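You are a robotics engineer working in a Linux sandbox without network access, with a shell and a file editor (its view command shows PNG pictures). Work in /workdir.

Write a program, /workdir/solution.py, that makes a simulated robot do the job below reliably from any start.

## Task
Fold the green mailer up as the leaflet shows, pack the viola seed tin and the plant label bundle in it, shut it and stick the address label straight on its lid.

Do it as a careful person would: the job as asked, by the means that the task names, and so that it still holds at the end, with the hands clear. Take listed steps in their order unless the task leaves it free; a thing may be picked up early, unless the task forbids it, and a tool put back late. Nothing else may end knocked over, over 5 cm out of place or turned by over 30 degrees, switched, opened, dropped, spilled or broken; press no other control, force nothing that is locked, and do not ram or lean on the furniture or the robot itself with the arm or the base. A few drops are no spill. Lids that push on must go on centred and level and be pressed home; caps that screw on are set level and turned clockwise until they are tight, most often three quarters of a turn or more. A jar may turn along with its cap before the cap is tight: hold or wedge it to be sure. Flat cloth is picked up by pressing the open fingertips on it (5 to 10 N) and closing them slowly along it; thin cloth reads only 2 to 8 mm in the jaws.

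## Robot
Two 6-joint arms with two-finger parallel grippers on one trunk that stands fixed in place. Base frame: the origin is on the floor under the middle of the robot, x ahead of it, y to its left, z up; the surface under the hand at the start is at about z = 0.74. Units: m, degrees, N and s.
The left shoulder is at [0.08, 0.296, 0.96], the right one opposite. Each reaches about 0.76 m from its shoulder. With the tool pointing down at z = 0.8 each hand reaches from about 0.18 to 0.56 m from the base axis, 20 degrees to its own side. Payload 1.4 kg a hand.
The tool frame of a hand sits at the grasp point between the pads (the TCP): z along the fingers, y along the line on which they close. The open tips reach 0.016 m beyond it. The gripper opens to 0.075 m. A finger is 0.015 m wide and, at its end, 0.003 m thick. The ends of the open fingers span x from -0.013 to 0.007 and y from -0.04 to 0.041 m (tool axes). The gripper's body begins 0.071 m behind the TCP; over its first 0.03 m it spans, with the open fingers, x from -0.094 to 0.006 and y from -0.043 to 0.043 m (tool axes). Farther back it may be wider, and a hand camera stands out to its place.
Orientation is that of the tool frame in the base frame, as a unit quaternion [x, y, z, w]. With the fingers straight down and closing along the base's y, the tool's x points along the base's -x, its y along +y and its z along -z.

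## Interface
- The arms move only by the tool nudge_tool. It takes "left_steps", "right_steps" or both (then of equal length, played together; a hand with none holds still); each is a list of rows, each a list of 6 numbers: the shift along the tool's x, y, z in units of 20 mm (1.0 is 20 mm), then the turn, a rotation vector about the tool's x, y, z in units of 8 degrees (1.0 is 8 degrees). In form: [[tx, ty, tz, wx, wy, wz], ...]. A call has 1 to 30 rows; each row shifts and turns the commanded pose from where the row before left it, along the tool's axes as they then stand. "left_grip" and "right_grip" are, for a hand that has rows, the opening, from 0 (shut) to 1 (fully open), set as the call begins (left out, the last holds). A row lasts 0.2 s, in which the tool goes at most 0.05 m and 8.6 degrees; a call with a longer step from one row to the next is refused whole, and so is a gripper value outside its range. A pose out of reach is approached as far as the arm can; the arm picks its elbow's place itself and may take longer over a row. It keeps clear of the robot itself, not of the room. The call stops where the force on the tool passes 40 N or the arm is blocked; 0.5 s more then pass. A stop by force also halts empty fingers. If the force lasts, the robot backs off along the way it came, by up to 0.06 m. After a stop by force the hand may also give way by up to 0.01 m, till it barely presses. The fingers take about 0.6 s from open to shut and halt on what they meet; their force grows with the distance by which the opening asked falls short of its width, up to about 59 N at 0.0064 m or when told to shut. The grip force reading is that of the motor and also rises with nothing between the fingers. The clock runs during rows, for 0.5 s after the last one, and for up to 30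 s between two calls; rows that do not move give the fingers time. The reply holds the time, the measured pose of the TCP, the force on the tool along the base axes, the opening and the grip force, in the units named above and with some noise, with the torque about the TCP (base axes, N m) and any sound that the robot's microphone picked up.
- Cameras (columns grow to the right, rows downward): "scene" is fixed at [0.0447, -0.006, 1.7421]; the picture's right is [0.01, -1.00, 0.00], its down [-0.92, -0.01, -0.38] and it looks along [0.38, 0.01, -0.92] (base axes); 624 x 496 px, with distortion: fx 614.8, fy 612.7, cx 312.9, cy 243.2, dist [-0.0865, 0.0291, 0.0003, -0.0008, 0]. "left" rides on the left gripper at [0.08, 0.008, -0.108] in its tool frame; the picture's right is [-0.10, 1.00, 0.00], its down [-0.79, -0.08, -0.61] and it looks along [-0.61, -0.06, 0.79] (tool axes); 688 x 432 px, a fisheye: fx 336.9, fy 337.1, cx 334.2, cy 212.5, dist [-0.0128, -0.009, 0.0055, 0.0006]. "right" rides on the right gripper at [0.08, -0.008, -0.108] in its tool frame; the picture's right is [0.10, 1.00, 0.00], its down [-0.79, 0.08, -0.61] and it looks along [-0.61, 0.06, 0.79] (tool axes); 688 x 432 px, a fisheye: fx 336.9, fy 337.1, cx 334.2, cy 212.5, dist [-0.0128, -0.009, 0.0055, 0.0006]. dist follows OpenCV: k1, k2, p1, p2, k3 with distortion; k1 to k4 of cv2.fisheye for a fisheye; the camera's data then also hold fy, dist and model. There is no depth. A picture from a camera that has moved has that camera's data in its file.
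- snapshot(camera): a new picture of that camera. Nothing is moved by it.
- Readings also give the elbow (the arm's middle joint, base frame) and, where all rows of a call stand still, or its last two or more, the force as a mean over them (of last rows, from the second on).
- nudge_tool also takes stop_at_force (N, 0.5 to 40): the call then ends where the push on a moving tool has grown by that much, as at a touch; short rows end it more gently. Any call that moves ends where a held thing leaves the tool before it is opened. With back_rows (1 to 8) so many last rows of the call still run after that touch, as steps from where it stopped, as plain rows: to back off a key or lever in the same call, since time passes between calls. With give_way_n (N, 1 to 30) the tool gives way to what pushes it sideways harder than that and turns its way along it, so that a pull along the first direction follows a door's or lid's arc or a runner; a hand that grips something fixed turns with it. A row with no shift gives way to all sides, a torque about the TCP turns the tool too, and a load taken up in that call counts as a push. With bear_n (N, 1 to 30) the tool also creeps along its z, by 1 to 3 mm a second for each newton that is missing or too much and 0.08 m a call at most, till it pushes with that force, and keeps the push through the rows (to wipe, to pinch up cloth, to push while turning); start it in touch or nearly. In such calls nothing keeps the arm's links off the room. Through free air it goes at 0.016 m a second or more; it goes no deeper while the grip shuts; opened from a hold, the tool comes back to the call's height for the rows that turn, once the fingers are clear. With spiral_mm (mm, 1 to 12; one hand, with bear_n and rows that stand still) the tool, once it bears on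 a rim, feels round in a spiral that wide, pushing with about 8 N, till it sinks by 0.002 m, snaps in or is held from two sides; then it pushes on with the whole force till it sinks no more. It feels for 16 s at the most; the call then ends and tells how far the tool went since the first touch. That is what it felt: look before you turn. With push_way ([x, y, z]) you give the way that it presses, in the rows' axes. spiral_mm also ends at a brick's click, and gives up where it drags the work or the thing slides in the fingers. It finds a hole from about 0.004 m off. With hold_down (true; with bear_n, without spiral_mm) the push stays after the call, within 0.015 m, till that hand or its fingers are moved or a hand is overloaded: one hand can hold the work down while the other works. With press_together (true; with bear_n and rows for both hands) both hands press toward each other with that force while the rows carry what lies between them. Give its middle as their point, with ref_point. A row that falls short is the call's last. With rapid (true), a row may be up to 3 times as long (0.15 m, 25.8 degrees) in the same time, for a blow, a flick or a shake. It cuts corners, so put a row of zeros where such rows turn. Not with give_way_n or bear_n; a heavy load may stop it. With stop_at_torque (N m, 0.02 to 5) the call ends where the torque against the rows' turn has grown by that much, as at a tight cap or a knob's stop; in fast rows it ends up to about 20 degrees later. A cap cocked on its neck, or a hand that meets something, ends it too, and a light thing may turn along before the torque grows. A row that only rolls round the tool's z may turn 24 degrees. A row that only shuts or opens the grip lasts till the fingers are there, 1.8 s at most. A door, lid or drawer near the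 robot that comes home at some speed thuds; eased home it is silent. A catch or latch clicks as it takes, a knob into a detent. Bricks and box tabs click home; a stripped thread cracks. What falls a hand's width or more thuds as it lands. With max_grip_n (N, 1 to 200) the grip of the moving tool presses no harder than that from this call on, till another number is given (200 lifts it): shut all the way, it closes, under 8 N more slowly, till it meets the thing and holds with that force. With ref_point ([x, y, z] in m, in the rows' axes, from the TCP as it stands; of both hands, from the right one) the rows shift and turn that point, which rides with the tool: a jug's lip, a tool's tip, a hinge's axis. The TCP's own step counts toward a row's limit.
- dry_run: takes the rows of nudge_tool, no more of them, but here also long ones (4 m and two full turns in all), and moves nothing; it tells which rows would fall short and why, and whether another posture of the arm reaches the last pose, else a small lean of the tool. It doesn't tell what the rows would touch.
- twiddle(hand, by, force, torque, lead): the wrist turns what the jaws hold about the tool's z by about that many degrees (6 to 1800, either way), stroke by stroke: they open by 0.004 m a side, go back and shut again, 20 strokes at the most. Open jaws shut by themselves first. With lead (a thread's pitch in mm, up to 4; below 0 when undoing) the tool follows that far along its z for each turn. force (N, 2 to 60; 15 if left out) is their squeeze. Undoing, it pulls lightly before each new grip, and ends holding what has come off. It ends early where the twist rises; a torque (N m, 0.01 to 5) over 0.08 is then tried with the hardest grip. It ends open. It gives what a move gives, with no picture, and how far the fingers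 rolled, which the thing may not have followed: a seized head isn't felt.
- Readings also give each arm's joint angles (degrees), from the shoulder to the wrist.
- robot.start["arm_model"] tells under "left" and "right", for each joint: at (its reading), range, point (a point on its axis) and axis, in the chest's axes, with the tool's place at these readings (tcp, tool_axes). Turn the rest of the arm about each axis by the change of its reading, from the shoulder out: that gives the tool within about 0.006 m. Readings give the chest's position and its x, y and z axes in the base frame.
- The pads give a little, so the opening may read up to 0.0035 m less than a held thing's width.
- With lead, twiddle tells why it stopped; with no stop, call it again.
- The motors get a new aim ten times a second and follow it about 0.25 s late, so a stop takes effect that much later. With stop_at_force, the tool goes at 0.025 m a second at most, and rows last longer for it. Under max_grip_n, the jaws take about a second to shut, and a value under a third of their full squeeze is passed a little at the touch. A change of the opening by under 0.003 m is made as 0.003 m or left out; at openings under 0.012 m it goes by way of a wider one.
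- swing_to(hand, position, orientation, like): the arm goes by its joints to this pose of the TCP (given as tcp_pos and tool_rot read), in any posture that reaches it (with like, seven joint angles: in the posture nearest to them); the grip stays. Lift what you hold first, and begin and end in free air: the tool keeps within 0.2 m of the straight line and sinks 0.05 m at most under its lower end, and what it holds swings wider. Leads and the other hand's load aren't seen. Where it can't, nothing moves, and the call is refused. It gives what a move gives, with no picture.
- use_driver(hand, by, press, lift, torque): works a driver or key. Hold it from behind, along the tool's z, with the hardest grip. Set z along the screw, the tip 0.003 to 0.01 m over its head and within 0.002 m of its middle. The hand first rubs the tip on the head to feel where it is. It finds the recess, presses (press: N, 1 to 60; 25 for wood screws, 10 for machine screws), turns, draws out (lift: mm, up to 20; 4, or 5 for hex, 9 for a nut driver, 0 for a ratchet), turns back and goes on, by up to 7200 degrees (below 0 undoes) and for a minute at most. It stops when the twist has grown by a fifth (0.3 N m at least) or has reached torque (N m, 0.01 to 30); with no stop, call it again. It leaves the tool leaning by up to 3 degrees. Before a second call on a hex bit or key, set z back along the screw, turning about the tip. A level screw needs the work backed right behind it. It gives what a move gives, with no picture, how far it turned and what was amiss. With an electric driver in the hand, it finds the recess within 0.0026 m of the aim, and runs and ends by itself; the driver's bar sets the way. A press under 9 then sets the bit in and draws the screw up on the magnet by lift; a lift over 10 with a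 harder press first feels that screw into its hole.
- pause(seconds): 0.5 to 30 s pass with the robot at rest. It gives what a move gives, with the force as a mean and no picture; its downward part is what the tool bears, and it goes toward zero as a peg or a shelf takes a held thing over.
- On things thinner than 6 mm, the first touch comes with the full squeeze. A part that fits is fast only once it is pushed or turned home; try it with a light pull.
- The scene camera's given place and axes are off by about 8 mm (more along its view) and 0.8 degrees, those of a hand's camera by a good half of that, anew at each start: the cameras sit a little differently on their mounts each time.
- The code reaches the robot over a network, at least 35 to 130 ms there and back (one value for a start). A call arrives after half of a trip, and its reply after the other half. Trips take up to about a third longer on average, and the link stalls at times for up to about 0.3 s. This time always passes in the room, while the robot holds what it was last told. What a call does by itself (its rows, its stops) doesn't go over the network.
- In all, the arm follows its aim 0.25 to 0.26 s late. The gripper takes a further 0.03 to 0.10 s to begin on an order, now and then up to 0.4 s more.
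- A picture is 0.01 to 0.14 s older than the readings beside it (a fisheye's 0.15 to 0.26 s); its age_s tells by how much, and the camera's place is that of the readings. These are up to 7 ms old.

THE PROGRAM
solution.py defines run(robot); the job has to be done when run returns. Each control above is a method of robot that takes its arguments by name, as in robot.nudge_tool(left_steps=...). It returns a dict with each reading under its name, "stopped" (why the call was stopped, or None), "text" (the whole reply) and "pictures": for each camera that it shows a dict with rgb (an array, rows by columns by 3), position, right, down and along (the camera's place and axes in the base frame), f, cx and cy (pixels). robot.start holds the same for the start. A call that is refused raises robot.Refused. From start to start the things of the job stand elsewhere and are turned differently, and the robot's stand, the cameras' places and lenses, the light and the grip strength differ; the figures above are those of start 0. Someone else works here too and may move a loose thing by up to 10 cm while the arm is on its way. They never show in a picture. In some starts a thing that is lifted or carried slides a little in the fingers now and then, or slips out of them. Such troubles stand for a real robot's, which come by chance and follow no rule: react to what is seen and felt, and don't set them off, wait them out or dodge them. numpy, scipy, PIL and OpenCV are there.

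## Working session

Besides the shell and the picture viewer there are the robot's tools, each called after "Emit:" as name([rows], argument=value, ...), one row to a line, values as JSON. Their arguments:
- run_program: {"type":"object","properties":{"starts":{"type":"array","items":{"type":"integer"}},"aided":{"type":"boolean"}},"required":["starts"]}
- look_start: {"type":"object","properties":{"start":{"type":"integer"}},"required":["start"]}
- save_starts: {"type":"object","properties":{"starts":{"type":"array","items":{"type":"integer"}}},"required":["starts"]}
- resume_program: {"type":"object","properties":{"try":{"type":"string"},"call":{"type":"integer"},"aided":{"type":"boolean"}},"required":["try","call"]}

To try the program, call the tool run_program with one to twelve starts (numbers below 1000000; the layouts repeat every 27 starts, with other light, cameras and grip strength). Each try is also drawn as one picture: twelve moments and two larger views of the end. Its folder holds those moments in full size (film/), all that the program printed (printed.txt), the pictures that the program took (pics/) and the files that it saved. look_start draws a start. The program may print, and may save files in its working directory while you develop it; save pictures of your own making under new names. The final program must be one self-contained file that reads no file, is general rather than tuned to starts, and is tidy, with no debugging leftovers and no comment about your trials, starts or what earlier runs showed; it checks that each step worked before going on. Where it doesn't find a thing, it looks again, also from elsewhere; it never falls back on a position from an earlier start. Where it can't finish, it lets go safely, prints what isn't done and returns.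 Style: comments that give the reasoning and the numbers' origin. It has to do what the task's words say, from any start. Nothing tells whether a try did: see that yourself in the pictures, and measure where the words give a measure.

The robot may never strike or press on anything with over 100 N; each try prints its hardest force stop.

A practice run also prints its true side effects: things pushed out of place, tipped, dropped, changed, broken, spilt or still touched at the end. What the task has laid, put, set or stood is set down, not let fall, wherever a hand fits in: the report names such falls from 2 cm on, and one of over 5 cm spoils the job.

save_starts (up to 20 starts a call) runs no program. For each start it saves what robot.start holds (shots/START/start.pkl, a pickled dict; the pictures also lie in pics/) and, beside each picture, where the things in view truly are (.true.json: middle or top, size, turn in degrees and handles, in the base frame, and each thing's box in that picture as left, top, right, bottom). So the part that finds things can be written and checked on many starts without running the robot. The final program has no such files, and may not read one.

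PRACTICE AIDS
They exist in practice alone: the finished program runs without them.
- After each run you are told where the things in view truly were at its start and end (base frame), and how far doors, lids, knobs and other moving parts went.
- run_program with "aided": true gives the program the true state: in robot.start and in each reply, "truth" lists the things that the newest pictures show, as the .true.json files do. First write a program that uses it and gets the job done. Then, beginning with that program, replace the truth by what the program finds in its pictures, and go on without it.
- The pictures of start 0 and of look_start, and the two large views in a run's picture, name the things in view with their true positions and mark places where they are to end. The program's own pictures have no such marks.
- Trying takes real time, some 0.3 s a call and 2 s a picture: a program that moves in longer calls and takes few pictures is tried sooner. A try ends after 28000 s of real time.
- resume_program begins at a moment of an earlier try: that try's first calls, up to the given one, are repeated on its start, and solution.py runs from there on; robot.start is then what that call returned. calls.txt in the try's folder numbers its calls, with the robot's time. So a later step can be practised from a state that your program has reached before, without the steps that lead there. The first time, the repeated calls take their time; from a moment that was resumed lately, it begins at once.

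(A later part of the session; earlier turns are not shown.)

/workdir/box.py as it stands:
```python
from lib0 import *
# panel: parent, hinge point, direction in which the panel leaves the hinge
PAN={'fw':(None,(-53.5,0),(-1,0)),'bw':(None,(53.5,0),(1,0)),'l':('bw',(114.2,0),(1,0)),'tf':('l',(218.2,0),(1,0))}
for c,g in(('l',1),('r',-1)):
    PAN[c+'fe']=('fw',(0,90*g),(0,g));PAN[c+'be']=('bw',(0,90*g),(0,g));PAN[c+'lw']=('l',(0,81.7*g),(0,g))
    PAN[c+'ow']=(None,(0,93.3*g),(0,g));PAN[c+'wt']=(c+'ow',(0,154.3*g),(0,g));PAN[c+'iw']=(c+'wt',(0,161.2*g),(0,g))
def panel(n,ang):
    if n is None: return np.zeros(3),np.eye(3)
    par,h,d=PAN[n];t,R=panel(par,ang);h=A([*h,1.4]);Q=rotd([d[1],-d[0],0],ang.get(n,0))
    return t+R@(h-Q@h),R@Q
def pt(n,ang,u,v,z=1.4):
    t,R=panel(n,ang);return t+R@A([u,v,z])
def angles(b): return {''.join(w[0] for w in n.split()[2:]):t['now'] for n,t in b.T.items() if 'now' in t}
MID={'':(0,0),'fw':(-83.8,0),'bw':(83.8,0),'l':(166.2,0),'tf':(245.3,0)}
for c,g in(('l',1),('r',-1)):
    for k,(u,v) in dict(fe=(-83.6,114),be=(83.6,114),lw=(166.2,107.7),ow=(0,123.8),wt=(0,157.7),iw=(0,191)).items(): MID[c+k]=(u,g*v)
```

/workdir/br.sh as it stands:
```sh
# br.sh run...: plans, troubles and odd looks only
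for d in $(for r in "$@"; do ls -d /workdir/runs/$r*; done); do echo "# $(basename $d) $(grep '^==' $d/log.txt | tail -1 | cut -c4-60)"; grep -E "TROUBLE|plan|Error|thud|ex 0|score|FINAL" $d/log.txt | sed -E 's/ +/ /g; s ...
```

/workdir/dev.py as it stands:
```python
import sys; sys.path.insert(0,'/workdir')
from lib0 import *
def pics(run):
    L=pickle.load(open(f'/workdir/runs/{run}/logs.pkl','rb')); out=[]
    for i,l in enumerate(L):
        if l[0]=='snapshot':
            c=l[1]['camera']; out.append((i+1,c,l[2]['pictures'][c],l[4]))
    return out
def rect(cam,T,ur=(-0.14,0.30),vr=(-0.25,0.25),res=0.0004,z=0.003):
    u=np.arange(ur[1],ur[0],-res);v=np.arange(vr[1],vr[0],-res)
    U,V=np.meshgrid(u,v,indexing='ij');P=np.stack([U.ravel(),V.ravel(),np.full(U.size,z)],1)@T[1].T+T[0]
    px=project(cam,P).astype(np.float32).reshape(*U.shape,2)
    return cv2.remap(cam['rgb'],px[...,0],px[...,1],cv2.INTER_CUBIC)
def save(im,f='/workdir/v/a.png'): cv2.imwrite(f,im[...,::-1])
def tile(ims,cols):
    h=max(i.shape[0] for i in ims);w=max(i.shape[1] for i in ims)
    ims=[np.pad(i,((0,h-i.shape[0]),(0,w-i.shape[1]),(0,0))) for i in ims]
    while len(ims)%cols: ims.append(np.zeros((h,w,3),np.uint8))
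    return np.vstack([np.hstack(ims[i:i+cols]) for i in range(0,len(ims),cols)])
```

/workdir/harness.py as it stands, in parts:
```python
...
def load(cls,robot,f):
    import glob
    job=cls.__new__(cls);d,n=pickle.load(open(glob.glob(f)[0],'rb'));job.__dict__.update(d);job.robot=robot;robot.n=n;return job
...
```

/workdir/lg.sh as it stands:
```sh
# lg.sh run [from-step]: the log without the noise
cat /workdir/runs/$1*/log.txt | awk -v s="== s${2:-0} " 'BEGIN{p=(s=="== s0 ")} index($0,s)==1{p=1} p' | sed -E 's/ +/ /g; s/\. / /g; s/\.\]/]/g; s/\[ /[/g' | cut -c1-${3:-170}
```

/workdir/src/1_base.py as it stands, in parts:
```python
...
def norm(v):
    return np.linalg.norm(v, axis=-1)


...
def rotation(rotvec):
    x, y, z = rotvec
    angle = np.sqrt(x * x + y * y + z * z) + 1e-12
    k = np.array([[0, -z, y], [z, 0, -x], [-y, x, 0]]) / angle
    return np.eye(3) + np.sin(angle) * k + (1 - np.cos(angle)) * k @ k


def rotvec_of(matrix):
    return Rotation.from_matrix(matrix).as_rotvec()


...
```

Emit:
run_program(starts=[0,1,2,3,4,5], aided=true)

```text
start 0: the program ran to its end; ended at 850 s after 393 calls; force stops 0; side effects: sp box is still touched; picture: runs/097_start0/film.png
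truly, at the start (base frame, m): green mailer middle [0.262, 0.03, 0.741], turned -84.0 degrees; viola seed tin middle [0.348, 0.322, 0.748], turned -77.0 degrees; green mailer inside top [0.266, 0.03, 0.743], turned -84.0 degrees; plant label bundle middle [0.457, 0.369, 0.748], turned -151.0 degrees; address label middle [0.477, -0.25, 0.815], turned -65.0 degrees; green mailer right outer wall middle [0.276, -0.094, 0.741], turned to -0.0 degrees (shut 90.0, open 0.0); green mailer right back ear middle [0.357, -0.074, 0.741], turned to 0.0 degrees (shut 90.0, open 0.0); green mailer back wall middle [0.346, 0.039, 0.741], turned to -0.0 degrees (shut 90.0, open 0.0); green mailer right wall top middle [0.279, -0.127, 0.741], turned to 0.0 degrees (shut 90.0, open 0.0); green mailer left back ear middle [0.332, 0.151, 0.741], turned to 0.0 degrees (shut 90.0, open 0.0); green mailer right front ear middle [0.192, -0.092, 0.741], turned to -0.0 degrees (shut 90.0, open 0.0); green mailer front wall middle [0.179, 0.02, 0.741], turned to 0.0 degrees (shut 90.0, open 0.0); green mailer left lid wing middle [0.417, 0.151, 0.741], turned to 0.0 degrees (shut 90.0, open 0.0); green mailer left inner wall middle [0.242, 0.22, 0.741], turned to 0.0 degrees (shut 90.0, open 0.0); green mailer right inner wall middle [0.283, -0.16, 0.741], turned to 0.0 degrees (shut 90.0, open 0.0); green mailer left wall top middle [0.245, 0.186, 0.741], turned to 0.0 degrees (shut 90.0, open 0.0)
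truly, at the end (base frame, m): green mailer middle [0.41, 0.035, 0.741], turned -92.0 degrees; viola seed tin middle [0.348, 0.322, 0.748], turned -77.0 degrees; green mailer inside top [0.414, 0.035, 0.743], turned -92.0 degrees; plant label bundle middle [0.457, 0.369, 0.748], turned -151.0 degrees; address label middle [0.477, -0.251, 0.815], turned -65.0 degrees; green mailer left inner wall middle [0.417, 0.213, 0.77], turned to 8.0 degrees (shut 90.0, open 0.0); green mailer left wall top middle [0.416, 0.192, 0.745], turned to 40.9 degrees (shut 90.0, open 0.0); green mailer front wall middle [0.355, 0.037, 0.772], turned to 87.6 degrees (shut 90.0, open 0.0); green mailer back wall middle [0.465, 0.033, 0.772], turned to 87.6 degrees (shut 90.0, open 0.0); green mailer right front ear middle [0.375, -0.058, 0.772], turned to 80.5 degrees (shut 90.0, open 0.0); green mailer left outer wall middle [0.415, 0.159, 0.742], turned to 0.9 degrees (shut 90.0, open 0.0); green mailer right outer wall middle [0.405, -0.089, 0.742], turned to 0.0 degrees (shut 90.0, open 0.0); green mailer left front ear middle [0.359, 0.15, 0.771], turned to -0.4 degrees (shut 90.0, open 0.0); green mailer lid middle [0.463, 0.033, 0.854], turned to 5.1 degrees (shut 90.0, open 0.0); green mailer left back ear middle [0.444, 0.122, 0.772], turned to 93.1 degrees (shut 90.0, open 0.0); green mailer right wall top middle [0.404, -0.123, 0.742], turned to 0.4 degrees (shut 90.0, open 0.0)
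truly, parts that move: green mailer right outer wall turns from 90 (shut) to 0 (open) degrees: -0 at the start, -0.1 to 10.5 on the way, 0 at the end; green mailer right back ear turns from 90 (shut) to 0 (open) degrees: 0 at the start, -31.3 to 169.4 on the way, 101.5 at the end; green mailer back wall turns from 90 (shut) to 0 (open) degrees: -0 at the start, -0 to 93.3 on the way, 87.6 at the end; green mailer right wall top turns from 90 (shut) to 0 (open) degrees: 0 at the start, -0.2 to 1.8 on the way, 0.4 at the end; green mailer left back ear turns from 90 (shut) to 0 (open) degrees: 0 at the start, -31.3 to 156 on the way, 93.1 at the end; green mailer right front ear turns from 90 (shut) to 0 (open) degrees: -0 at the start, -27.9 to 151.4 on the way, 80.5 at the end; green mailer front wall turns from 90 (shut) to 0 (open) degrees: 0 at the start, 0 to 146.6 on the way, 87.6 at the end; green mailer left lid wing turns from 90 (shut) to 0 (open) degrees: 0 at the start, -27.2 to 89.5 on the way, -3.9 at the end
316 While trying to fold the left side wall: the crease outer is at 1 degrees.
353 While trying to fold the left side wall: the left jaws shut on 0.0 mm.
393 While trying to fold the left side wall: the left jaws shut on 1.0 mm.

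start 1: the program ran to its end; ended at 1082 s after 547 calls; force stops 0; side effects: none; picture: runs/097_start1/film.png
truly, at the start (base frame, m): green mailer middle [0.343, -0.104, 0.741], turned -105.0 degrees; viola seed tin middle [0.35, 0.261, 0.748], turned -95.0 degrees; green mailer inside top [0.347, -0.105, 0.743], turned -105.0 degrees; plant label bundle middle [0.423, 0.219, 0.748], turned -75.0 degrees; address label middle [0.309, -0.447, 0.815], turned -121.0 degrees; green mailer left front ear middle [0.293, 0.027, 0.741], turned to -0.0 degrees (shut 90.0, open 0.0); green mailer left outer wall middle [0.375, 0.016, 0.741], turned to -0.0 degrees (shut 90.0, open 0.0); green mailer left wall top middle [0.384, 0.049, 0.741], turned to 0.0 degrees (shut 90.0, open 0.0); green mailer left inner wall middle [0.393, 0.081, 0.741], turned to 0.0 degrees (shut 90.0, open 0.0); green mailer front wall middle [0.263, -0.083, 0.741], turned to 0.0 degrees (shut 90.0, open 0.0); green mailer right outer wall middle [0.312, -0.224, 0.741], turned to -0.0 degrees (shut 90.0, open 0.0); green mailer right wall top middle [0.303, -0.257, 0.741], turned to 0.0 degrees (shut 90.0, open 0.0); green mailer right inner wall middle [0.294, -0.289, 0.741], turned to 0.0 degrees (shut 90.0, open 0.0); green mailer right back ear middle [0.394, -0.235, 0.741], turned to 0.0 degrees (shut 90.0, open 0.0); green mailer right front ear middle [0.234, -0.192, 0.741], turned to -0.0 degrees (shut 90.0, open 0.0); green mailer left back ear middle [0.452, -0.016, 0.741], turned to 0.0 degrees (shut 90.0, open 0.0)
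truly, at the end (base frame, m): address label middle [0.309, -0.447, 0.815], turned -121.0 degrees; green mailer left wall top middle [0.388, 0.107, 0.803], turned to 83.8 degrees (shut 90.0, open 0.0); green mailer left outer wall middle [0.388, 0.111, 0.772], turned to 89.6 degrees (shut 90.0, open 0.0); green mailer left inner wall middle [0.388, 0.103, 0.773], turned to 95.4 degrees (shut 90.0, open 0.0); green mailer left lid wing middle [0.39, 0.099, 0.778], turned to 89.0 degrees (shut 90.0, open 0.0); label feeder middle [0.344, -0.467, 0.777], turned -121.0 degrees; green mailer lid middle [0.389, 0.017, 0.8], turned to 91.4 degrees (shut 90.0, open 0.0); green mailer front wall middle [0.335, 0.017, 0.772], turned to 89.3 degrees (shut 90.0, open 0.0); cover card middle [0.358, 0.435, 0.751], turned -89.0 degrees; batten rest middle [0.406, 0.435, 0.744], turned -90.0 degrees; blue blotter middle [0.443, 0.435, 0.751], turned -89.0 degrees; pink blotter middle [0.273, 0.435, 0.751], turned -91.0 degrees; cover card middle [0.528, 0.435, 0.751], turned -91.0 degrees; green mailer right wall top middle [0.389, -0.073, 0.803], turned to 89.7 degrees (shut 90.0, open 0.0); green mailer right inner wall middle [0.389, -0.069, 0.773], turned to 89.6 degrees (shut 90.0, open 0.0); green mailer right outer wall middle [0.389, -0.076, 0.772], turned to 89.5 degrees (shut 90.0, open 0.0)
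truly, parts that move: green mailer left front ear turns from 90 (shut) to 0 (open) degrees: -0 at the start, -31.2 to 163.1 on the way, 89.5 at the end; green mailer left outer wall turns from 90 (shut) to 0 (open) degrees: -0 at the start, -7.7 to 90.4 on the way, 89.6 at the end; green mailer left wall top turns from 90 (shut) to 0 (open) degrees: 0 at the start, -0.2 to 98.9 on the way, 83.8 at the end; green mailer left inner wall turns from 90 (shut) to 0 (open) degrees: 0 at the start, -0.2 to 111 on the way, 95.4 at the end; green mailer front wall turns from 90 (shut) to 0 (open) degrees: 0 at the start, 0 to 147 on the way, 89.3 at the end; green mailer right outer wall turns from 90 (shut) to 0 (open) degrees: -0 at the start, -0.2 to 90.4 on the way, 89.5 at the end; green mailer right wall top turns from 90 (shut) to 0 (open) degrees: 0 at the start, 0 to 99.1 on the way, 89.7 at the end; green mailer right inner wall turns from 90 (shut) to 0 (open) degrees: 0 at the start, 0 to 106.2 on the way, 89.6 at the end
453 While trying to fold the left wing: a move fell short.
466 While trying to fold the left wing: a move fell short.
547 While trying to stick on the label: a move fell short.

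start 2: the program ran to its end; ended at 686 s after 339 calls; force stops 1, the hardest at 40 N; side effects: none; picture: runs/097_start2/film.png
truly, at the start (base frame, m): green mailer middle [0.365, -0.032, 0.741], turned -77.0 degrees; viola seed tin middle [0.429, 0.368, 0.748], turned -160.0 degrees; green mailer inside top [0.369, -0.031, 0.743], turned -77.0 degrees; plant label bundle middle [0.458, 0.235, 0.748], turned 170.0 degrees; address label middle [0.461, -0.362, 0.815], turned -71.0 degrees; green mailer right front ear middle [0.311, -0.161, 0.741], turned to -0.0 degrees (shut 90.0, open 0.0); green mailer front wall middle [0.284, -0.051, 0.741], turned to 0.0 degrees (shut 90.0, open 0.0); green mailer right outer wall middle [0.394, -0.152, 0.741], turned to -0.0 degrees (shut 90.0, open 0.0); green mailer right wall top middle [0.402, -0.185, 0.741], turned to 0.0 degrees (shut 90.0, open 0.0); green mailer right inner wall middle [0.409, -0.218, 0.741], turned to 0.0 degrees (shut 90.0, open 0.0); green mailer right back ear middle [0.472, -0.123, 0.741], turned to 0.0 degrees (shut 90.0, open 0.0); green mailer back wall middle [0.447, -0.012, 0.741], turned to -0.0 degrees (shut 90.0, open 0.0); green mailer left inner wall middle [0.321, 0.154, 0.741], turned to 0.0 degrees (shut 90.0, open 0.0); green mailer left wall top middle [0.329, 0.122, 0.741], turned to 0.0 degrees (shut 90.0, open 0.0); green mailer left front ear middle [0.259, 0.06, 0.741], turned to -0.0 degrees (shut 90.0, open 0.0); green mailer left outer wall middle [0.337, 0.089, 0.741], turned to -0.0 degrees (shut 90.0, open 0.0)
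truly, at the end (base frame, m): green mailer middle [0.437, -0.003, 0.742], turned -73.0 degrees; viola seed tin middle [0.429, 0.368, 0.748], turned -160.0 degrees; green mailer inside top [0.44, -0.001, 0.743], turned -73.0 degrees; plant label bundle middle [0.458, 0.235, 0.748], turned 170.0 degrees; address label middle [0.461, -0.362, 0.815], turned -71.0 degrees; green mailer right outer wall middle [0.472, -0.121, 0.742], turned to -0.0 degrees (shut 90.0, open 0.0); green mailer right wall top middle [0.482, -0.154, 0.742], turned to 1.1 degrees (shut 90.0, open 0.0); green mailer left outer wall middle [0.41, 0.087, 0.772], turned to 89.6 degrees (shut 90.0, open 0.0); green mailer right front ear middle [0.433, -0.096, 0.771], turned to 92.7 degrees (shut 90.0, open 0.0); green mailer left inner wall middle [0.412, 0.08, 0.774], turned to 99.4 degrees (shut 90.0, open 0.0); green mailer right back ear middle [0.491, -0.076, 0.771], turned to 99.6 degrees (shut 90.0, open 0.0); green mailer left wall top middle [0.411, 0.084, 0.803], turned to 79.8 degrees (shut 90.0, open 0.0); green mailer right inner wall middle [0.492, -0.186, 0.742], turned to -0.0 degrees (shut 90.0, open 0.0); green mailer right lid wing middle [0.515, -0.088, 0.854], turned to -0.6 degrees (shut 90.0, open 0.0); green mailer left lid wing middle [0.456, 0.112, 0.855], turned to -4.8 degrees (shut 90.0, open 0.0); green mailer front wall middle [0.384, -0.018, 0.772], turned to 88.0 degrees (shut 90.0, open 0.0)
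truly, parts that move: green mailer right front ear turns from 90 (shut) to 0 (open) degrees: -0 at the start, -29.1 to 155.1 on the way, 92.7 at the end; green mailer front wall turns from 90 (shut) to 0 (open) degrees: 0 at the start, 0 to 147.2 on the way, 88 at the end; green mailer right outer wall turns from 90 (shut) to 0 (open) degrees: -0 at the start, -0.1 to 5.2 on the way, -0 at the end; green mailer right wall top turns from 90 (shut) to 0 (open) degrees: 0 at the start, 0 to 1.3 on the way, 1.1 at the end; green mailer right inner wall turns from 90 (shut) to 0 (open) degrees: 0 at the start, 0 to 0 on the way, -0 at the end; green mailer right back ear turns from 90 (shut) to 0 (open) degrees: 0 at the start, -27.8 to 166.4 on the way, 99.6 at the end; green mailer back wall turns from 90 (shut) to 0 (open) degrees: -0 at the start, -0 to 93.4 on the way, 85.9 at the end; green mailer left inner wall turns from 90 (shut) to 0 (open) degrees: 0 at the start, -0.1 to 111.3 on the way, 99.4 at the end
183 While trying to fold the right ears: the crease front_ear_r is at -12 degrees.
317 While trying to fold the left side wall: the tabs of the left wall did not click.
339 While trying to fold the left side wall: a move stopped in row 3 (left hand): the force on the tool passed its limit at 40 N (the readings are from after the stop); the commanded pose is now the measured one.

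start 3: the program ran to its end; ended at 593 s after 285 calls; force stops 0; side effects: sp box is still touched; picture: runs/097_start3/film.png
truly, at the start (base frame, m): green mailer middle [0.267, 0.081, 0.741], turned -82.0 degrees; viola seed tin middle [0.291, 0.385, 0.748], turned -10.0 degrees; green mailer inside top [0.271, 0.081, 0.743], turned -82.0 degrees; plant label bundle middle [0.489, 0.293, 0.748], turned 153.0 degrees; address label middle [0.411, -0.241, 0.815], turned -102.0 degrees; green mailer right outer wall middle [0.285, -0.042, 0.741], turned to -0.0 degrees (shut 90.0, open 0.0); green mailer right wall top middle [0.29, -0.075, 0.741], turned to 0.0 degrees (shut 90.0, open 0.0); green mailer right front ear middle [0.201, -0.043, 0.741], turned to -0.0 degrees (shut 90.0, open 0.0); green mailer right back ear middle [0.365, -0.02, 0.741], turned to 0.0 degrees (shut 90.0, open 0.0); green mailer right inner wall middle [0.294, -0.108, 0.741], turned to 0.0 degrees (shut 90.0, open 0.0); green mailer left back ear middle [0.333, 0.205, 0.741], turned to 0.0 degrees (shut 90.0, open 0.0); green mailer left inner wall middle [0.24, 0.27, 0.741], turned to 0.0 degrees (shut 90.0, open 0.0); green mailer front wall middle [0.184, 0.069, 0.741], turned to 0.0 degrees (shut 90.0, open 0.0); green mailer left lid wing middle [0.418, 0.208, 0.741], turned to 0.0 degrees (shut 90.0, open 0.0); green mailer left wall top middle [0.245, 0.237, 0.741], turned to 0.0 degrees (shut 90.0, open 0.0); green mailer back wall middle [0.351, 0.093, 0.741], turned to -0.0 degrees (shut 90.0, open 0.0)
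truly, at the end (base frame, m): green mailer middle [0.367, 0.038, 0.741], turned -87.0 degrees; viola seed tin middle [0.291, 0.385, 0.748], turned -10.0 degrees; green mailer inside top [0.371, 0.039, 0.743], turned -87.0 degrees; plant label bundle middle [0.489, 0.293, 0.748], turned 153.0 degrees; address label middle [0.411, -0.243, 0.815], turned -101.0 degrees; green mailer left front ear middle [0.278, 0.144, 0.754], turned to 30.5 degrees (shut 90.0, open 0.0); green mailer back wall middle [0.425, 0.042, 0.772], turned to 79.7 degrees (shut 90.0, open 0.0); green mailer right outer wall middle [0.373, -0.085, 0.742], turned to 0.1 degrees (shut 90.0, open 0.0); green mailer right back ear middle [0.437, -0.071, 0.769], turned to -14.0 degrees (shut 90.0, open 0.0); green mailer front wall middle [0.283, 0.034, 0.742], turned to 0.1 degrees (shut 90.0, open 0.0); green mailer left wall top middle [0.358, 0.196, 0.742], turned to 0.9 degrees (shut 90.0, open 0.0); green mailer left inner wall middle [0.356, 0.229, 0.742], turned to 0.0 degrees (shut 90.0, open 0.0); green mailer left outer wall middle [0.36, 0.162, 0.742], turned to 0.1 degrees (shut 90.0, open 0.0); green mailer right front ear middle [0.29, -0.079, 0.742], turned to 0.9 degrees (shut 90.0, open 0.0); green mailer lid middle [0.439, 0.042, 0.853], turned to 1.2 degrees (shut 90.0, open 0.0); green mailer right wall top middle [0.375, -0.119, 0.742], turned to -0.2 degrees (shut 90.0, open 0.0)
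truly, parts that move: green mailer right outer wall turns from 90 (shut) to 0 (open) degrees: -0 at the start, -0.1 to 3.3 on the way, 0.1 at the end; green mailer right wall top turns from 90 (shut) to 0 (open) degrees: 0 at the start, -0.3 to 1.5 on the way, -0.2 at the end; green mailer right front ear turns from 90 (shut) to 0 (open) degrees: -0 at the start, -0 to 3.2 on the way, 0.9 at the end; green mailer right back ear turns from 90 (shut) to 0 (open) degrees: 0 at the start, -29 to 0.2 on the way, -14 at the end; green mailer right inner wall turns from 90 (shut) to 0 (open) degrees: 0 at the start, 0 to 1.6 on the way, 0.4 at the end; green mailer left back ear turns from 90 (shut) to 0 (open) degrees: 0 at the start, -29 to 0.1 on the way, -14 at the end; green mailer left inner wall turns from 90 (shut) to 0 (open) degrees: 0 at the start, 0 to 0 on the way, 0 at the end; green mailer front wall turns from 90 (shut) to 0 (open) degrees: 0 at the start, 0 to 0.1 on the way, 0.1 at the end
182 While trying to fold the front wall: a move fell short.
234 While trying to fold the front wall: a move fell short.
285 While trying to fold the front wall: a move fell short.

start 4: the program ran to its end; ended at 304 s after 150 calls; force stops 0; side effects: sp box is still touched; sp box left front ear is still touched; sp box lid is still touched; picture: runs/097_start4/film.png
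truly, at the start (base frame, m): green mailer middle [0.444, -0.137, 0.741], turned -96.0 degrees; viola seed tin middle [0.356, 0.216, 0.748], turned -117.0 degrees; green mailer inside top [0.448, -0.138, 0.743], turned -96.0 degrees; plant label bundle middle [0.564, 0.184, 0.748], turned 107.0 degrees; address label middle [0.381, -0.437, 0.815], turned -118.0 degrees; green mailer right front ear middle [0.35, -0.241, 0.741], turned to -0.0 degrees (shut 90.0, open 0.0); green mailer left front ear middle [0.375, -0.016, 0.741], turned to -0.0 degrees (shut 90.0, open 0.0); green mailer right outer wall middle [0.431, -0.261, 0.741], turned to -0.0 degrees (shut 90.0, open 0.0); green mailer front wall middle [0.361, -0.128, 0.741], turned to 0.0 degrees (shut 90.0, open 0.0); green mailer right wall top middle [0.427, -0.294, 0.741], turned to 0.0 degrees (shut 90.0, open 0.0); green mailer right inner wall middle [0.424, -0.327, 0.741], turned to 0.0 degrees (shut 90.0, open 0.0); green mailer left wall top middle [0.462, 0.02, 0.741], turned to 0.0 degrees (shut 90.0, open 0.0); green mailer left inner wall middle [0.465, 0.053, 0.741], turned to 0.0 degrees (shut 90.0, open 0.0); green mailer left outer wall middle [0.458, -0.014, 0.741], turned to -0.0 degrees (shut 90.0, open 0.0); green mailer right back ear middle [0.514, -0.259, 0.741], turned to 0.0 degrees (shut 90.0, open 0.0); label feeder middle [0.417, -0.456, 0.777], turned -118.0 degrees
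truly, at the end (base frame, m): green mailer middle [0.472, -0.087, 0.741], turned -102.0 degrees; viola seed tin middle [0.356, 0.216, 0.748], turned -117.0 degrees; green mailer inside top [0.476, -0.088, 0.743], turned -102.0 degrees; plant label bundle middle [0.564, 0.184, 0.748], turned 107.0 degrees; address label middle [0.381, -0.437, 0.815], turned -118.0 degrees; green mailer left front ear middle [0.415, 0.041, 0.742], turned to -0.0 degrees (shut 90.0, open 0.0); green mailer back wall middle [0.529, -0.099, 0.772], turned to 80.2 degrees (shut 90.0, open 0.0); green mailer left outer wall middle [0.498, 0.034, 0.741], turned to 0.0 degrees (shut 90.0, open 0.0); green mailer right outer wall middle [0.446, -0.208, 0.742], turned to 0.0 degrees (shut 90.0, open 0.0); green mailer left wall top middle [0.505, 0.067, 0.742], turned to 0.4 degrees (shut 90.0, open 0.0); green mailer right back ear middle [0.51, -0.211, 0.769], turned to -12.1 degrees (shut 90.0, open 0.0); green mailer front wall middle [0.39, -0.069, 0.741], turned to 0.0 degrees (shut 90.0, open 0.0); green mailer left inner wall middle [0.512, 0.1, 0.742], turned to -0.1 degrees (shut 90.0, open 0.0); green mailer right front ear middle [0.367, -0.181, 0.742], turned to 1.0 degrees (shut 90.0, open 0.0); green mailer lid middle [0.537, -0.101, 0.853], turned to 6.5 degrees (shut 90.0, open 0.0); green mailer right wall top middle [0.439, -0.241, 0.742], turned to 1.0 degrees (shut 90.0, open 0.0)
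truly, parts that move: green mailer right front ear turns from 90 (shut) to 0 (open) degrees: -0 at the start, -0 to 3.8 on the way, 1 at the end; green mailer left front ear turns from 90 (shut) to 0 (open) degrees: -0 at the start, -0 to -0 on the way, -0 at the end; green mailer right outer wall turns from 90 (shut) to 0 (open) degrees: -0 at the start, -0.1 to 4 on the way, 0 at the end; green mailer front wall turns from 90 (shut) to 0 (open) degrees: 0 at the start, 0 to 0.1 on the way, 0 at the end; green mailer right wall top turns from 90 (shut) to 0 (open) degrees: 0 at the start, 0 to 1.2 on the way, 1 at the end; green mailer right inner wall turns from 90 (shut) to 0 (open) degrees: 0 at the start, 0 to 0 on the way, -0 at the end; green mailer left wall top turns from 90 (shut) to 0 (open) degrees: 0 at the start, 0 to 0.5 on the way, 0.4 at the end; green mailer left inner wall turns from 90 (shut) to 0 (open) degrees: 0 at the start, -0.1 to 0 on the way, -0.1 at the end
149 While trying to fold the front wall: a move fell short.
Not done: fold the front wall, fold the right ears, fold the left ears, fold the left side wall, fold the right side wall, pack the seed tin, pack the label bundle, fold the tuck flap, fold the left wing, fold the right wing, shut the lid, stick on the label

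start 5: the program ran to its end; ended at 225 s after 116 calls; force stops 0; side effects: sp box lid is still touched; sp box left dust is still touched; picture: runs/097_start5/film.png
truly, at the start (base frame, m): green mailer middle [0.411, 0.044, 0.741], turned -111.0 degrees; viola seed tin middle [0.37, 0.423, 0.748], turned -71.0 degrees; green mailer inside top [0.415, 0.043, 0.743], turned -111.0 degrees; plant label bundle middle [0.398, 0.319, 0.748], turned -26.0 degrees; address label middle [0.598, -0.278, 0.815], turned -110.0 degrees; green mailer right front ear middle [0.293, -0.031, 0.741], turned to -0.0 degrees (shut 90.0, open 0.0); green mailer right outer wall middle [0.366, -0.071, 0.741], turned to -0.0 degrees (shut 90.0, open 0.0); green mailer right wall top middle [0.353, -0.103, 0.741], turned to 0.0 degrees (shut 90.0, open 0.0); green mailer right inner wall middle [0.341, -0.134, 0.741], turned to 0.0 degrees (shut 90.0, open 0.0); green mailer left front ear middle [0.376, 0.18, 0.741], turned to -0.0 degrees (shut 90.0, open 0.0); green mailer front wall middle [0.333, 0.075, 0.741], turned to 0.0 degrees (shut 90.0, open 0.0); green mailer right back ear middle [0.446, -0.092, 0.741], turned to 0.0 degrees (shut 90.0, open 0.0); green mailer left wall top middle [0.469, 0.191, 0.741], turned to 0.0 degrees (shut 90.0, open 0.0); green mailer left outer wall middle [0.456, 0.159, 0.741], turned to -0.0 degrees (shut 90.0, open 0.0); green mailer left inner wall middle [0.481, 0.222, 0.741], turned to 0.0 degrees (shut 90.0, open 0.0); green mailer back wall middle [0.489, 0.013, 0.741], turned to -0.0 degrees (shut 90.0, open 0.0)
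truly, at the end (base frame, m): green mailer middle [0.398, 0.016, 0.742], turned -86.0 degrees; viola seed tin middle [0.37, 0.423, 0.748], turned -71.0 degrees; green mailer inside top [0.402, 0.016, 0.743], turned -86.0 degrees; plant label bundle middle [0.398, 0.319, 0.748], turned -26.0 degrees; address label middle [0.598, -0.278, 0.815], turned -110.0 degrees; green mailer left lid wing middle [0.557, 0.13, 0.742], turned to 0.1 degrees (shut 90.0, open 0.0); green mailer lid middle [0.564, 0.026, 0.741], turned to 0.0 degrees (shut 90.0, open 0.0); green mailer right lid wing middle [0.571, -0.078, 0.742], turned to 0.5 degrees (shut 90.0, open 0.0); green mailer back wall middle [0.482, 0.021, 0.742], turned to -0.1 degrees (shut 90.0, open 0.0); green mailer right back ear middle [0.488, -0.092, 0.742], turned to 0.3 degrees (shut 90.0, open 0.0); green mailer left back ear middle [0.473, 0.134, 0.742], turned to 0.1 degrees (shut 90.0, open 0.0); green mailer tuck flap middle [0.642, 0.031, 0.742], turned to 0.0 degrees (shut 90.0, open 0.0); green mailer right outer wall middle [0.406, -0.108, 0.742], turned to 0.0 degrees (shut 90.0, open 0.0); green mailer right wall top middle [0.408, -0.142, 0.742], turned to 0.4 degrees (shut 90.0, open 0.0); green mailer left outer wall middle [0.39, 0.139, 0.742], turned to -0.0 degrees (shut 90.0, open 0.0); green mailer left wall top middle [0.388, 0.173, 0.742], turned to 0.5 degrees (shut 90.0, open 0.0)
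truly, parts that move: green mailer right front ear turns from 90 (shut) to 0 (open) degrees: -0 at the start, -0 to -0 on the way, 0 at the end; green mailer right outer wall turns from 90 (shut) to 0 (open) degrees: -0 at the start, -0.1 to -0 on the way, 0 at the end; green mailer right wall top turns from 90 (shut) to 0 (open) degrees: 0 at the start, 0 to 0.5 on the way, 0.4 at the end; green mailer right inner wall turns from 90 (shut) to 0 (open) degrees: 0 at the start, 0 to 0 on the way, -0 at the end; green mailer left front ear turns from 90 (shut) to 0 (open) degrees: -0 at the start, -0 to -0 on the way, 0 at the end; green mailer front wall turns from 90 (shut) to 0 (open) degrees: 0 at the start, 0 to 0.1 on the way, 0.1 at the end; green mailer right back ear turns from 90 (shut) to 0 (open) degrees: 0 at the start, 0 to 0.3 on the way, 0.3 at the end; green mailer left wall top turns from 90 (shut) to 0 (open) degrees: 0 at the start, 0 to 0.5 on the way, 0.5 at the end
80 While trying to lift the back wall: a move stopped in row 4 (right hand): the arm was blocked (hand on something outside); the commanded pose is now the measured one.
98 While trying to lift the back wall: a move stopped in row 4 (right hand): the arm was blocked (hand on something outside); the commanded pose is now the measured one.
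116 While trying to lift the back wall: a move stopped in row 4 (right hand): the arm was blocked (hand on something outside); the commanded pose is now the measured one.
```

```bash
cd /workdir && sh br.sh 097
```

```text
# 097_start0 s6 fold the left side wall call 261 clock 604.7
 plan [263 29 6] Lchest=10 Rchest=9 -> [350 30 4] shift 12
 plan [343 30 6] Lj5=2 Lchest=19 Rroom=4 -> [390 50 8] Lj5=3 Rroom=2 shift 10
 plan [396 50 7] Lj5=3 Rroom=5 -> [390 50 8] Lj5=3 Rroom=2 shift 10
 plan [394 50 8] Lj5=3 Rroom=3
 plan [397 50 7] Lchest=5 Lroom=12 -> [370 -40 -4] shift 12
 plan [392 20 3] card=5 Lroom=11 -> [370 -40 -4] shift 11
 plan [391 19 3] card=4 Lchest=2 Lroom=11 -> [370 -40 -4] shift 11
 plan [390 18 3] card=4 Lchest=2 Lroom=11 -> [370 -40 -4] shift 11
 plan [390 18 3] card=4 Lchest=2 Lroom=11 -> [370 -40 -4] shift 11
 plan [395 21 1] card=4 Rroom=10 -> [380 40 -8] shift 10
 plan [387 41 -9] Lroom=3
 plan [386 43 -9] Lj3=3 Lroom=7 -> [410 30 -4] shift 10
 plan [418 27 -4] card=3 -> [410 30 -4] shift 9
316 TROUBLE fold the left side wall: the crease outer is at 1 degrees.
 plan [412 30 -1] card=2 Lroom=7 -> [410 30 -4] shift 9
353 TROUBLE fold the left side wall: the left jaws shut on 0.0 mm.
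 plan [413 27 -2] card=4 Lroom=2 -> [410 30 -4] shift 9
 plan [412 32 -4] Lroom=2
393 TROUBLE fold the left side wall: the left jaws shut on 1.0 mm.
# 097_start1 s14 stick on the label call 546 clock 1074.4
 plan [342 -105 -15] Lj2=21 Lroom=16 Lmotor=36 -> [350 -20 8] shift 13
 plan [351 -26 4] Lmotor=3
 plan [352 -26 4] Lchest=13 -> [390 -20 8] shift 10
 plan [389 -19 6] card=2
 plan [389 -19 7] card=2 Lj5=2 Lchest=9 Lroom=12 -> [370 -100 -8] shift 16
 plan [394 -95 -5] Lroom=2
 plan [403 -95 -5] Rroom=19 -> [400 -10 0] shift 10
 plan [399 -14 -0] card=2 Llid=5 -> [390 -30 12] shift 10
378 score 0.79 [21 -11.7 2.8] | d [-1 -0] -1 L[-2 -10 103][0 0 2]g42.4
 plan [383 -31 11] Llid=11 -> [380 -50 28] Lchest=5 shift 14
 plan [372 -52 28] Lchest=6
409 score 0.73 [-21.4 -3.6 2.8] | d [1 -4] -2 L[-21 -5 97][0 0 0]g27.3
 plan [377 -54 26] Lj5=5 -> [400 -10 4] shift 10
453 TROUBLE fold the left wing: a move fell short.
466 TROUBLE fold the left wing: a move fell short.
 plan [390 -9 -2] Lj2=8 Lj3=4 -> [390 20 0] shift 9
 plan [388 18 0] Rchest=2
547 TROUBLE stick on the label: a move fell short.
# 097_start2 s6 fold the left side wall call 235 clock 528.0
 plan [366 -36 12] Lchest=16 -> [390 0 8] shift 10
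 plan [396 -3 8] Lchest=7 -> [390 -30 0] shift 10
183 TROUBLE fold the right ears: the crease front_ear_r is at -12 degrees.
 plan [413 -28 1] Lroom=10 -> [420 0 12] shift 10
317 TROUBLE fold the left side wall: the tabs of the left wall did not click.
339 TROUBLE fold the left side wall: a move stopped in row 3 (left hand): the force on the tool passed its limit at 40 N (the readings are from after 
# 097_start3 s3 fold the front wall call 132 clock 265.9
 plan [270 75 8] Lchest=23 Rchest=3 -> [330 50 0] shift 13
 plan [324 53 3] Lj5=5 Lchest=26 Rroom=4 -> [400 100 16] Lj5=4 Lchest=2 shift 14
 plan [389 95 12] Lj5=5 Lchest=3 -> [400 100 16] Lj5=4 Lchest=2 shift 17
 plan [397 102 14] Lj5=5
 plan [398 102 14] Lchest=17 Lroom=10 -> [350 -10 -8] shift 14
 plan [375 36 1] card=7 Lchest=7 -> [350 -10 -8] shift 12
 plan [373 36 2] card=7 Lchest=8 -> [350 -10 -8] shift 12
 plan [371 35 2] card=7 Lchest=10 -> [350 -10 -8] shift 12
 plan [371 35 2] card=7 Lchest=11 -> [350 -10 -8] shift 12
182 TROUBLE fold the front wall: a move fell short.
 plan [369 34 3] card=7 Lchest=13 -> [350 -10 -8] shift 12
 plan [369 34 3] card=7 Lchest=13 -> [350 -10 -8] shift 12
 plan [368 34 3] card=7 Lchest=13 -> [350 -10 -8] shift 12
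 plan [368 34 3] card=7 Lchest=13 -> [350 -10 -8] shift 12
 plan [368 34 3] card=7 Lchest=13 -> [350 -10 -8] shift 12
234 TROUBLE fold the front wall: a move fell short.
 plan [368 33 3] card=7 Lchest=13 -> [350 -10 -8] shift 12
 plan [369 34 3] card=7 Lchest=13 -> [350 -10 -8] shift 12
 plan [369 33 3] card=7 Lchest=13 -> [350 -10 -8] shift 12
 plan [369 33 3] card=7 Lchest=13 -> [350 -10 -8] shift 12
 plan [368 33 3] card=7 Lchest=13 -> [350 -10 -8] shift 12
285 TROUBLE fold the front wall: a move fell short.
# 097_start4 s3 fold the front wall call 133 clock 267.1
 plan [433 -132 -6] card=2 Lj2=42 Lroom=7 Lmotor=19 -> [370 -60 8] shift 13
 plan [379 -64 6] Lroom=4 -> [370 -60 8] shift 12
 plan [372 -60 7] Lroom=2
 plan [372 -61 8] Lchest=4 -> [400 -50 4] shift 11
 plan [398 -50 5] Lj5=3 Lroom=12 -> [460 -80 -16] shift 17
 plan [460 -80 -12] Lroom=4
149 TROUBLE fold the front wall: a move fell short.
# 097_start5 s1 lift the back wall call 59 clock 85.7
 plan [418 40 -22] Lj2=55 Lj3=11 Lroom=27 Lmotor=47 -> [400 20 4] shift 10
 plan [412 22 -2] Lj2=16 Lmotor=9 -> [400 10 4] shift 9
 plan [404 9 3] Lj2=2
80 TROUBLE lift the back wall: a move stopped in row 4 (right hand): the arm was blocked (hand on something outside); the commanded pose is now the me
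 plan [404 11 3] Lj2=2
98 TROUBLE lift the back wall: a move stopped in row 4 (right hand): the arm was blocked (hand on something outside); the commanded pose is now the me
116 TROUBLE lift the back wall: a move stopped in row 4 (right hand): the arm was blocked (hand on something outside); the commanded pose is now the m
```

```bash
cd /workdir && sh lg.sh 097_start5 1 | head -12; sh lg.sh 097_start4 3 220| tail -14; cat > fm.py <<'EOF'
"fm.py run:film-index ...: tile film frames"
import sys,glob
from dev import *
ims=[]
for a in sys.argv[1:]:
    r,i=a.split(':');d=glob.glob(f'/workdir/runs/{r}')[0];ims.append(cv2.imread(sorted(glob.glob(d+'/film/*.png'))[int(i)])[:,70:570,::-1])
save(tile(ims,3))
EOF
python fm.py 097_start5:11 097_start4:11 097_start3:11 097_start0:11 097_start1:11 097_start2:11
```

```text
== s1 lift the back wall call 59 clock 85.7
 plan [418 40 -22] Lj2=55 Lj3=11 Lroom=27 Lmotor=47 -> [400 20 4] shift 10
66 LOOK [412 22 -2] 
 plan [412 22 -2] Lj2=16 Lmotor=9 -> [400 10 4] shift 9
73 LOOK [404 9 3] 
 plan [404 9 3] Lj2=2
77 LOOK [405 11 3] 
 ! 80 stopped in row 4 (right hand): the arm was blocked (hand on something outside); the commanded pose is now the measured one
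80 TROUBLE While trying to lift the back wall: a move stopped in row 4 (right hand): the arm was blocked (hand on something outside); the commanded pose is now the measur
91 LOOK [404 11 3] 
 plan [404 11 3] Lj2=2
95 LOOK [405 12 3] 
== s3 fold the front wall call 133 clock 267.1
 plan [398 -50 5] Lj5=3 Lroom=12 -> [460 -80 -16] shift 17
140 LOOK [460 -80 -12] bw=83
 plan [460 -80 -12] Lroom=4
144 LOOK [460 -79 -12] bw=79 rlw=3
148 edge3 | d [-1 -2] 0 L[-65 102 10][-4 -1 -1]g74.5 R[13 38 3][-4 -4 0]g74.9
 ! 149 left hand out of reach, approached as far as the arm can: row 3 (row 3: the arm would meet the other arm; short by 0.004 m and 1.0
149 TROUBLE While trying to fold the front wall: a move fell short.
 ! refused 150 swing_to it found no way there; nothing moved
```

View /workdir/v/a.png

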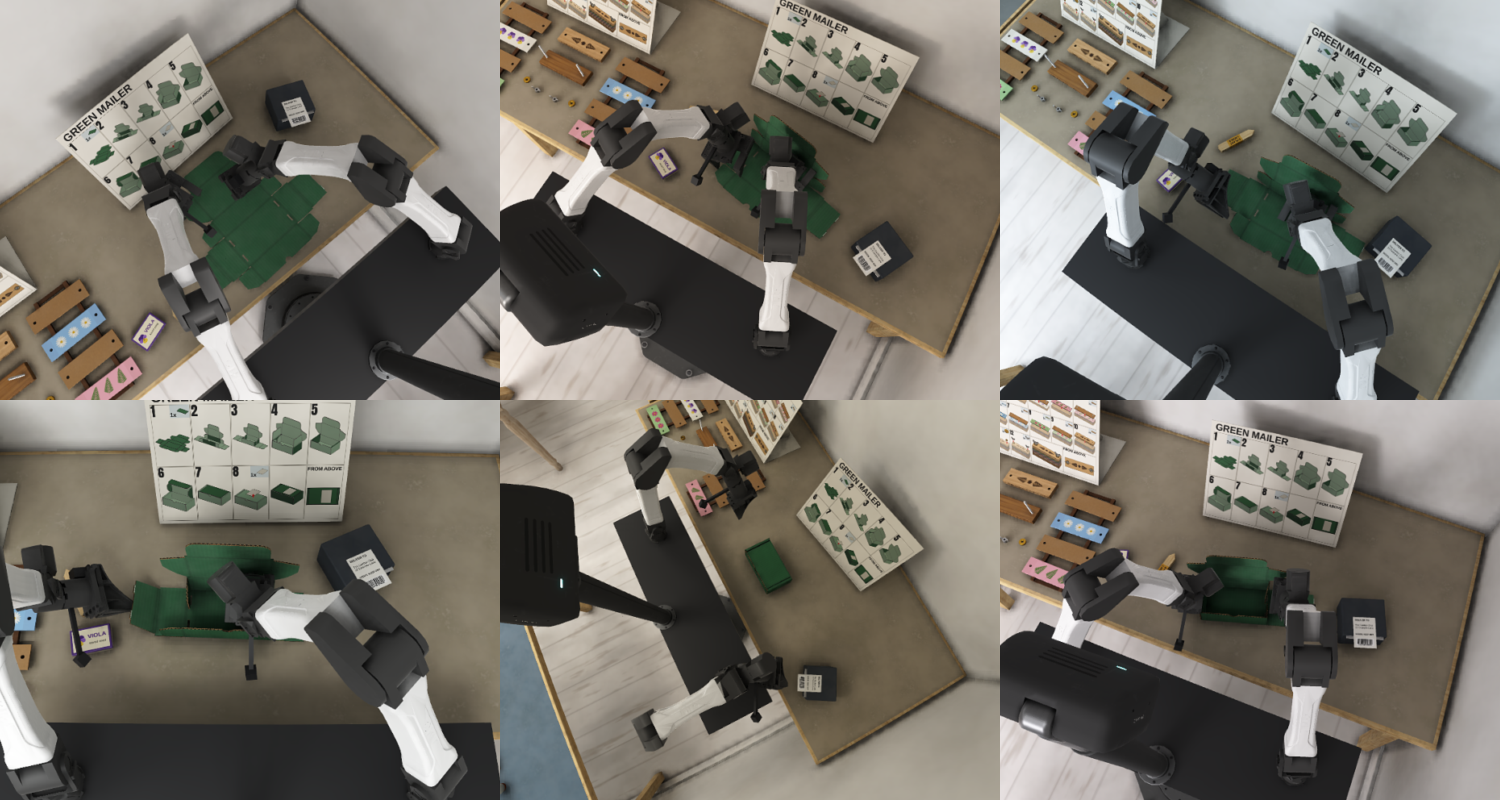

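```bash
cd /workdir && cat > cmd.py <<'EOF'
"cmd.py run [from to]: command minus measured pose, rebuilt from the rows"
from harness import *
import glob
def offsets(run):
    L=pickle.load(open(glob.glob(f'/workdir/runs/{run}*/logs.pkl')[0],'rb'));C={}
    for name,k,r,n in L:
        if 'left_tcp_pos' not in r: continue
        M={h:(1000*np.array(r[h+'_tcp_pos']),Rotation.from_quat(r[h+'_tool_rot']).as_matrix()) for h in('left','right')}
        if name=='swing_to': C[k['hand']]=(1000*np.array(k['position']),Rotation.from_quat(k['orientation']).as_matrix())
        before=dict(C)
        for h in C:
            for row in k.get(h+'_steps',[]): p,R=C[h];C[h]=p+R@row[:3]*20,R@rotation(np.radians(row[3:])*8)
        yield n,name,k,r,{h:(C[h][0]-M[h][0],np.degrees(norm(rotvec_of(C[h][1].T@M[h][1])))) for h in C},before
        if r['stopped']: C=M
if __name__=='__main__':
    if len(sys.argv)>2:
        for n,name,k,r,o,_ in offsets(sys.argv[1]):
            if int(sys.argv[2])<=n<=int(sys.argv[3]): print(n,name,{a[0]:len(b) for a,b in k.items() if 'steps' in a},{h[0]:(v[0].round().tolist(),round(v[1])) for h,v in o.items()},r['left_force'],r['right_force'],r['stopped'] and r['stopped'][:60])
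    else:
        print(sorted([(round(norm(o[h][0])),round(o[h][1]),n,h[0]) for n,name,k,r,o,_ in offsets(sys.argv[1]) for h in o if h+'_steps' in k and not r['stopped'] and 'short' not in r['text']])[-8:])
EOF
python cmd.py 097_start5 75 80; for s in 0 2; do python cmd.py 097_start$s; done; grep -h "^  !" runs/097_start{1,3}/log.txt | grep -v click | cut -c1-150;  sh lg.sh 097_start2 4 | head -9;  sh lg.sh 097_start2 6 | tail -22
```

```text
75 nudge_tool {'r': 9} {'l': ([-4.0, -0.0, 4.0], 1), 'r': ([-85.0, -48.0, -108.0], 20)} [0.9, -0.3, -0.7] [-2.9, -1.9, 28.4] None
78 nudge_tool {'l': 15} {'l': ([-0.0, -1.0, -7.0], 1), 'r': ([-85.0, -48.0, -108.0], 20)} [-4.0, 1.4, 1.2] [-2.5, -1.4, 27.9] None
79 nudge_tool {'l': 6} {'l': ([-6.0, 1.0, -22.0], 2), 'r': ([-85.0, -48.0, -107.0], 20)} [-2.2, 1.4, 5.8] [-2.3, -3.0, 27.2] None
80 nudge_tool {'l': 4, 'r': 4} {'l': ([-8.0, -20.0, -16.0], 3), 'r': ([-110.0, -44.0, -121.0], 24)} [0.2, 0.1, -0.6] [-1.4, -2.5, 4.3] stopped in row 4 (right hand): the arm was blocked (hand on 
[(88, 13, 333, 'r'), (89, 13, 277, 'r'), (89, 13, 373, 'r'), (134, 19, 75, 'r'), (135, 19, 68, 'r'), (141, 21, 73, 'r'), (142, 21, 76, 'r'), (145, 21, 78, 'r')]
[(133, 18, 61, 'r'), (138, 20, 71, 'r'), (139, 20, 69, 'r'), (141, 21, 68, 'r'), (142, 21, 66, 'r'), (142, 21, 67, 'r'), (142, 21, 72, 'r'), (144, 21, 74, 'r')]
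  ! 453 right hand out of reach, approached as far as the arm can: row 3 (row 3: the arm would meet the robot's body; short by 0.006 m and
  ! 466 right hand out of reach, approached as far as the arm can: row 3 (row 3: the arm would meet the robot's body; short by 0.003 m and
  ! 529 stopped in row 4 (left hand): the held thing left the tool; the commanded pose is now the measured one
  ! 547 right hand out of reach, approached as far as the arm can: row 14 (row 14: the arm would meet the robot's body; short by 0.003 m a
  ! 182 left hand out of reach, approached as far as the arm can: row 9 (row 9: the arm would meet the robot's body; short by 0.008 m and 
  ! 234 left hand out of reach, approached as far as the arm can: row 6 (row 6: the arm would meet the robot's body; short by 0.006 m and 
  ! 285 left hand out of reach, approached as far as the arm can: row 8 (row 8: the arm would meet the robot's body; short by 0.004 m and 
== s4 fold the right ears call 171 clock 340.2
175 LOOK [409 -30 1] tf=1 lbe=-11 ERR rfe=5(-14)
178 front_ear rfe=-11 lbe=-13 | d [-2 2] 0 L[7 36 7][1 1 4]g41.4 R[-45 59 24][-13 -4 -2]g0.0
183 LOOK [410 -31 1] lbe=-11
183 TROUBLE While trying to fold the right ears: the crease front_ear_r is at -12 degrees.
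191 LOOK [409 -28 1] 
195 LOOK [411 -29 1] 
198 front_ear rfe=154 fw=75 lbe=-13 | d [-2 2] 0 L[6 37 7][0 3 4]g41.4 R[-37 61 26][-5 -2 0]g0.0
203 LOOK [411 -30 1] rfe=95
277 edge3 liw=13 fw=88 lwt=2 | d [-1 0] 0 L[-2 182 15][-4 -1 1]g75.0 R[6 32 5][-1 -5 2]g41.0
280 prised liw=30 low=30 lwt=13 | d [-1 -0] 0 L[-5 128 87][-7 -4 -3]g75.0 R[7 33 5][0 -3 2]g40.9
283 LOOK [424 0 13] fw=92 low=9 lwt=5 liw=11
287 pinched liw=21 fw=88 | d [-1 2] 0 L[2 190 30][2 -2 3]g2.3 R[6 32 5][0 -4 2]g40.9
289 top liw=8 low=79 row=5 lwt=2 | d [-1 -2] 0 L[2 97 119][2 4 11]g2.4 R[6 32 7][1 -4 4]g40.9
294 LOOK [426 1 14] fw=92 bw=85 low=38 row=-0 lwt=8
299 LOOK [427 1 14] lbe=101 POSE [3.4 -1.1 -0 ]
302 arc liw=37 low=90 lwt=96 lbe=94 | d [-3 2] 0 L[1 95 40][-2 6 -9]g50.4 R[-3 130 6][0 -1 3]g40.5
305 down liw=50 fw=88 lwt=99 lbe=90 lfe=90 | d [-3 2] 0 L[1 76 22][1 -1 5]g36.1 R[-3 130 6][0 -1 3]g40.5
307 squeezed liw=111 lwt=69 | d [-2 1] 0 L[3 90 23][3 0 8]g8.6 R[-2 130 6][0 0 3]g40.6
310 10 | d [-2 1] 0 L[2 92 22][2 2 8]g8.6 R[-2 130 6][0 0 3]g40.6
312 16 | d [-2 1] 0 L[1 94 20][1 4 6]g8.6 R[-2 130 6][0 0 3]g40.6
314 22 liw=108 lwt=72 | d [-2 1] 0 L[-2 97 15][-2 7 1]g8.6 R[-2 130 6][0 0 3]g40.6
317 TROUBLE While trying to fold the left side wall: the tabs of the left wall did not click.
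325 LOOK [429 -1 14] fw=91 lfe=98 lbe=100 lwt=75 liw=104 ERR lfe=98(90) lbe=100(90)
329 LOOK [430 0 15] rwt=3
332 arc liw=100 lwt=79 lbe=90 | d [-1 2] 0 L[-12 122 18][-15 32 -32]g49.7 R[-2 131 5][1 1 2]g40.5
335 down | d [3 -5] 0 L[-11 121 32][-11 44 15]g34.4 R[1 137 5][5 6 2]g40.7
 ! 336 heard: click, click
337 squeezed | d [4 -5] -1 L[1 102 27][1 12 12]g0.0 R[1 137 5][5 6 2]g40.7
 ! 339 stopped in row 3 (left hand): the force on the tool passed its limit at 40 N (the readings are from after the stop); the commanded
339 TROUBLE While trying to fold the left side wall: a move stopped in row 3 (left hand): the force on the tool passed its limit at 40 N (the readings are from after the 
```

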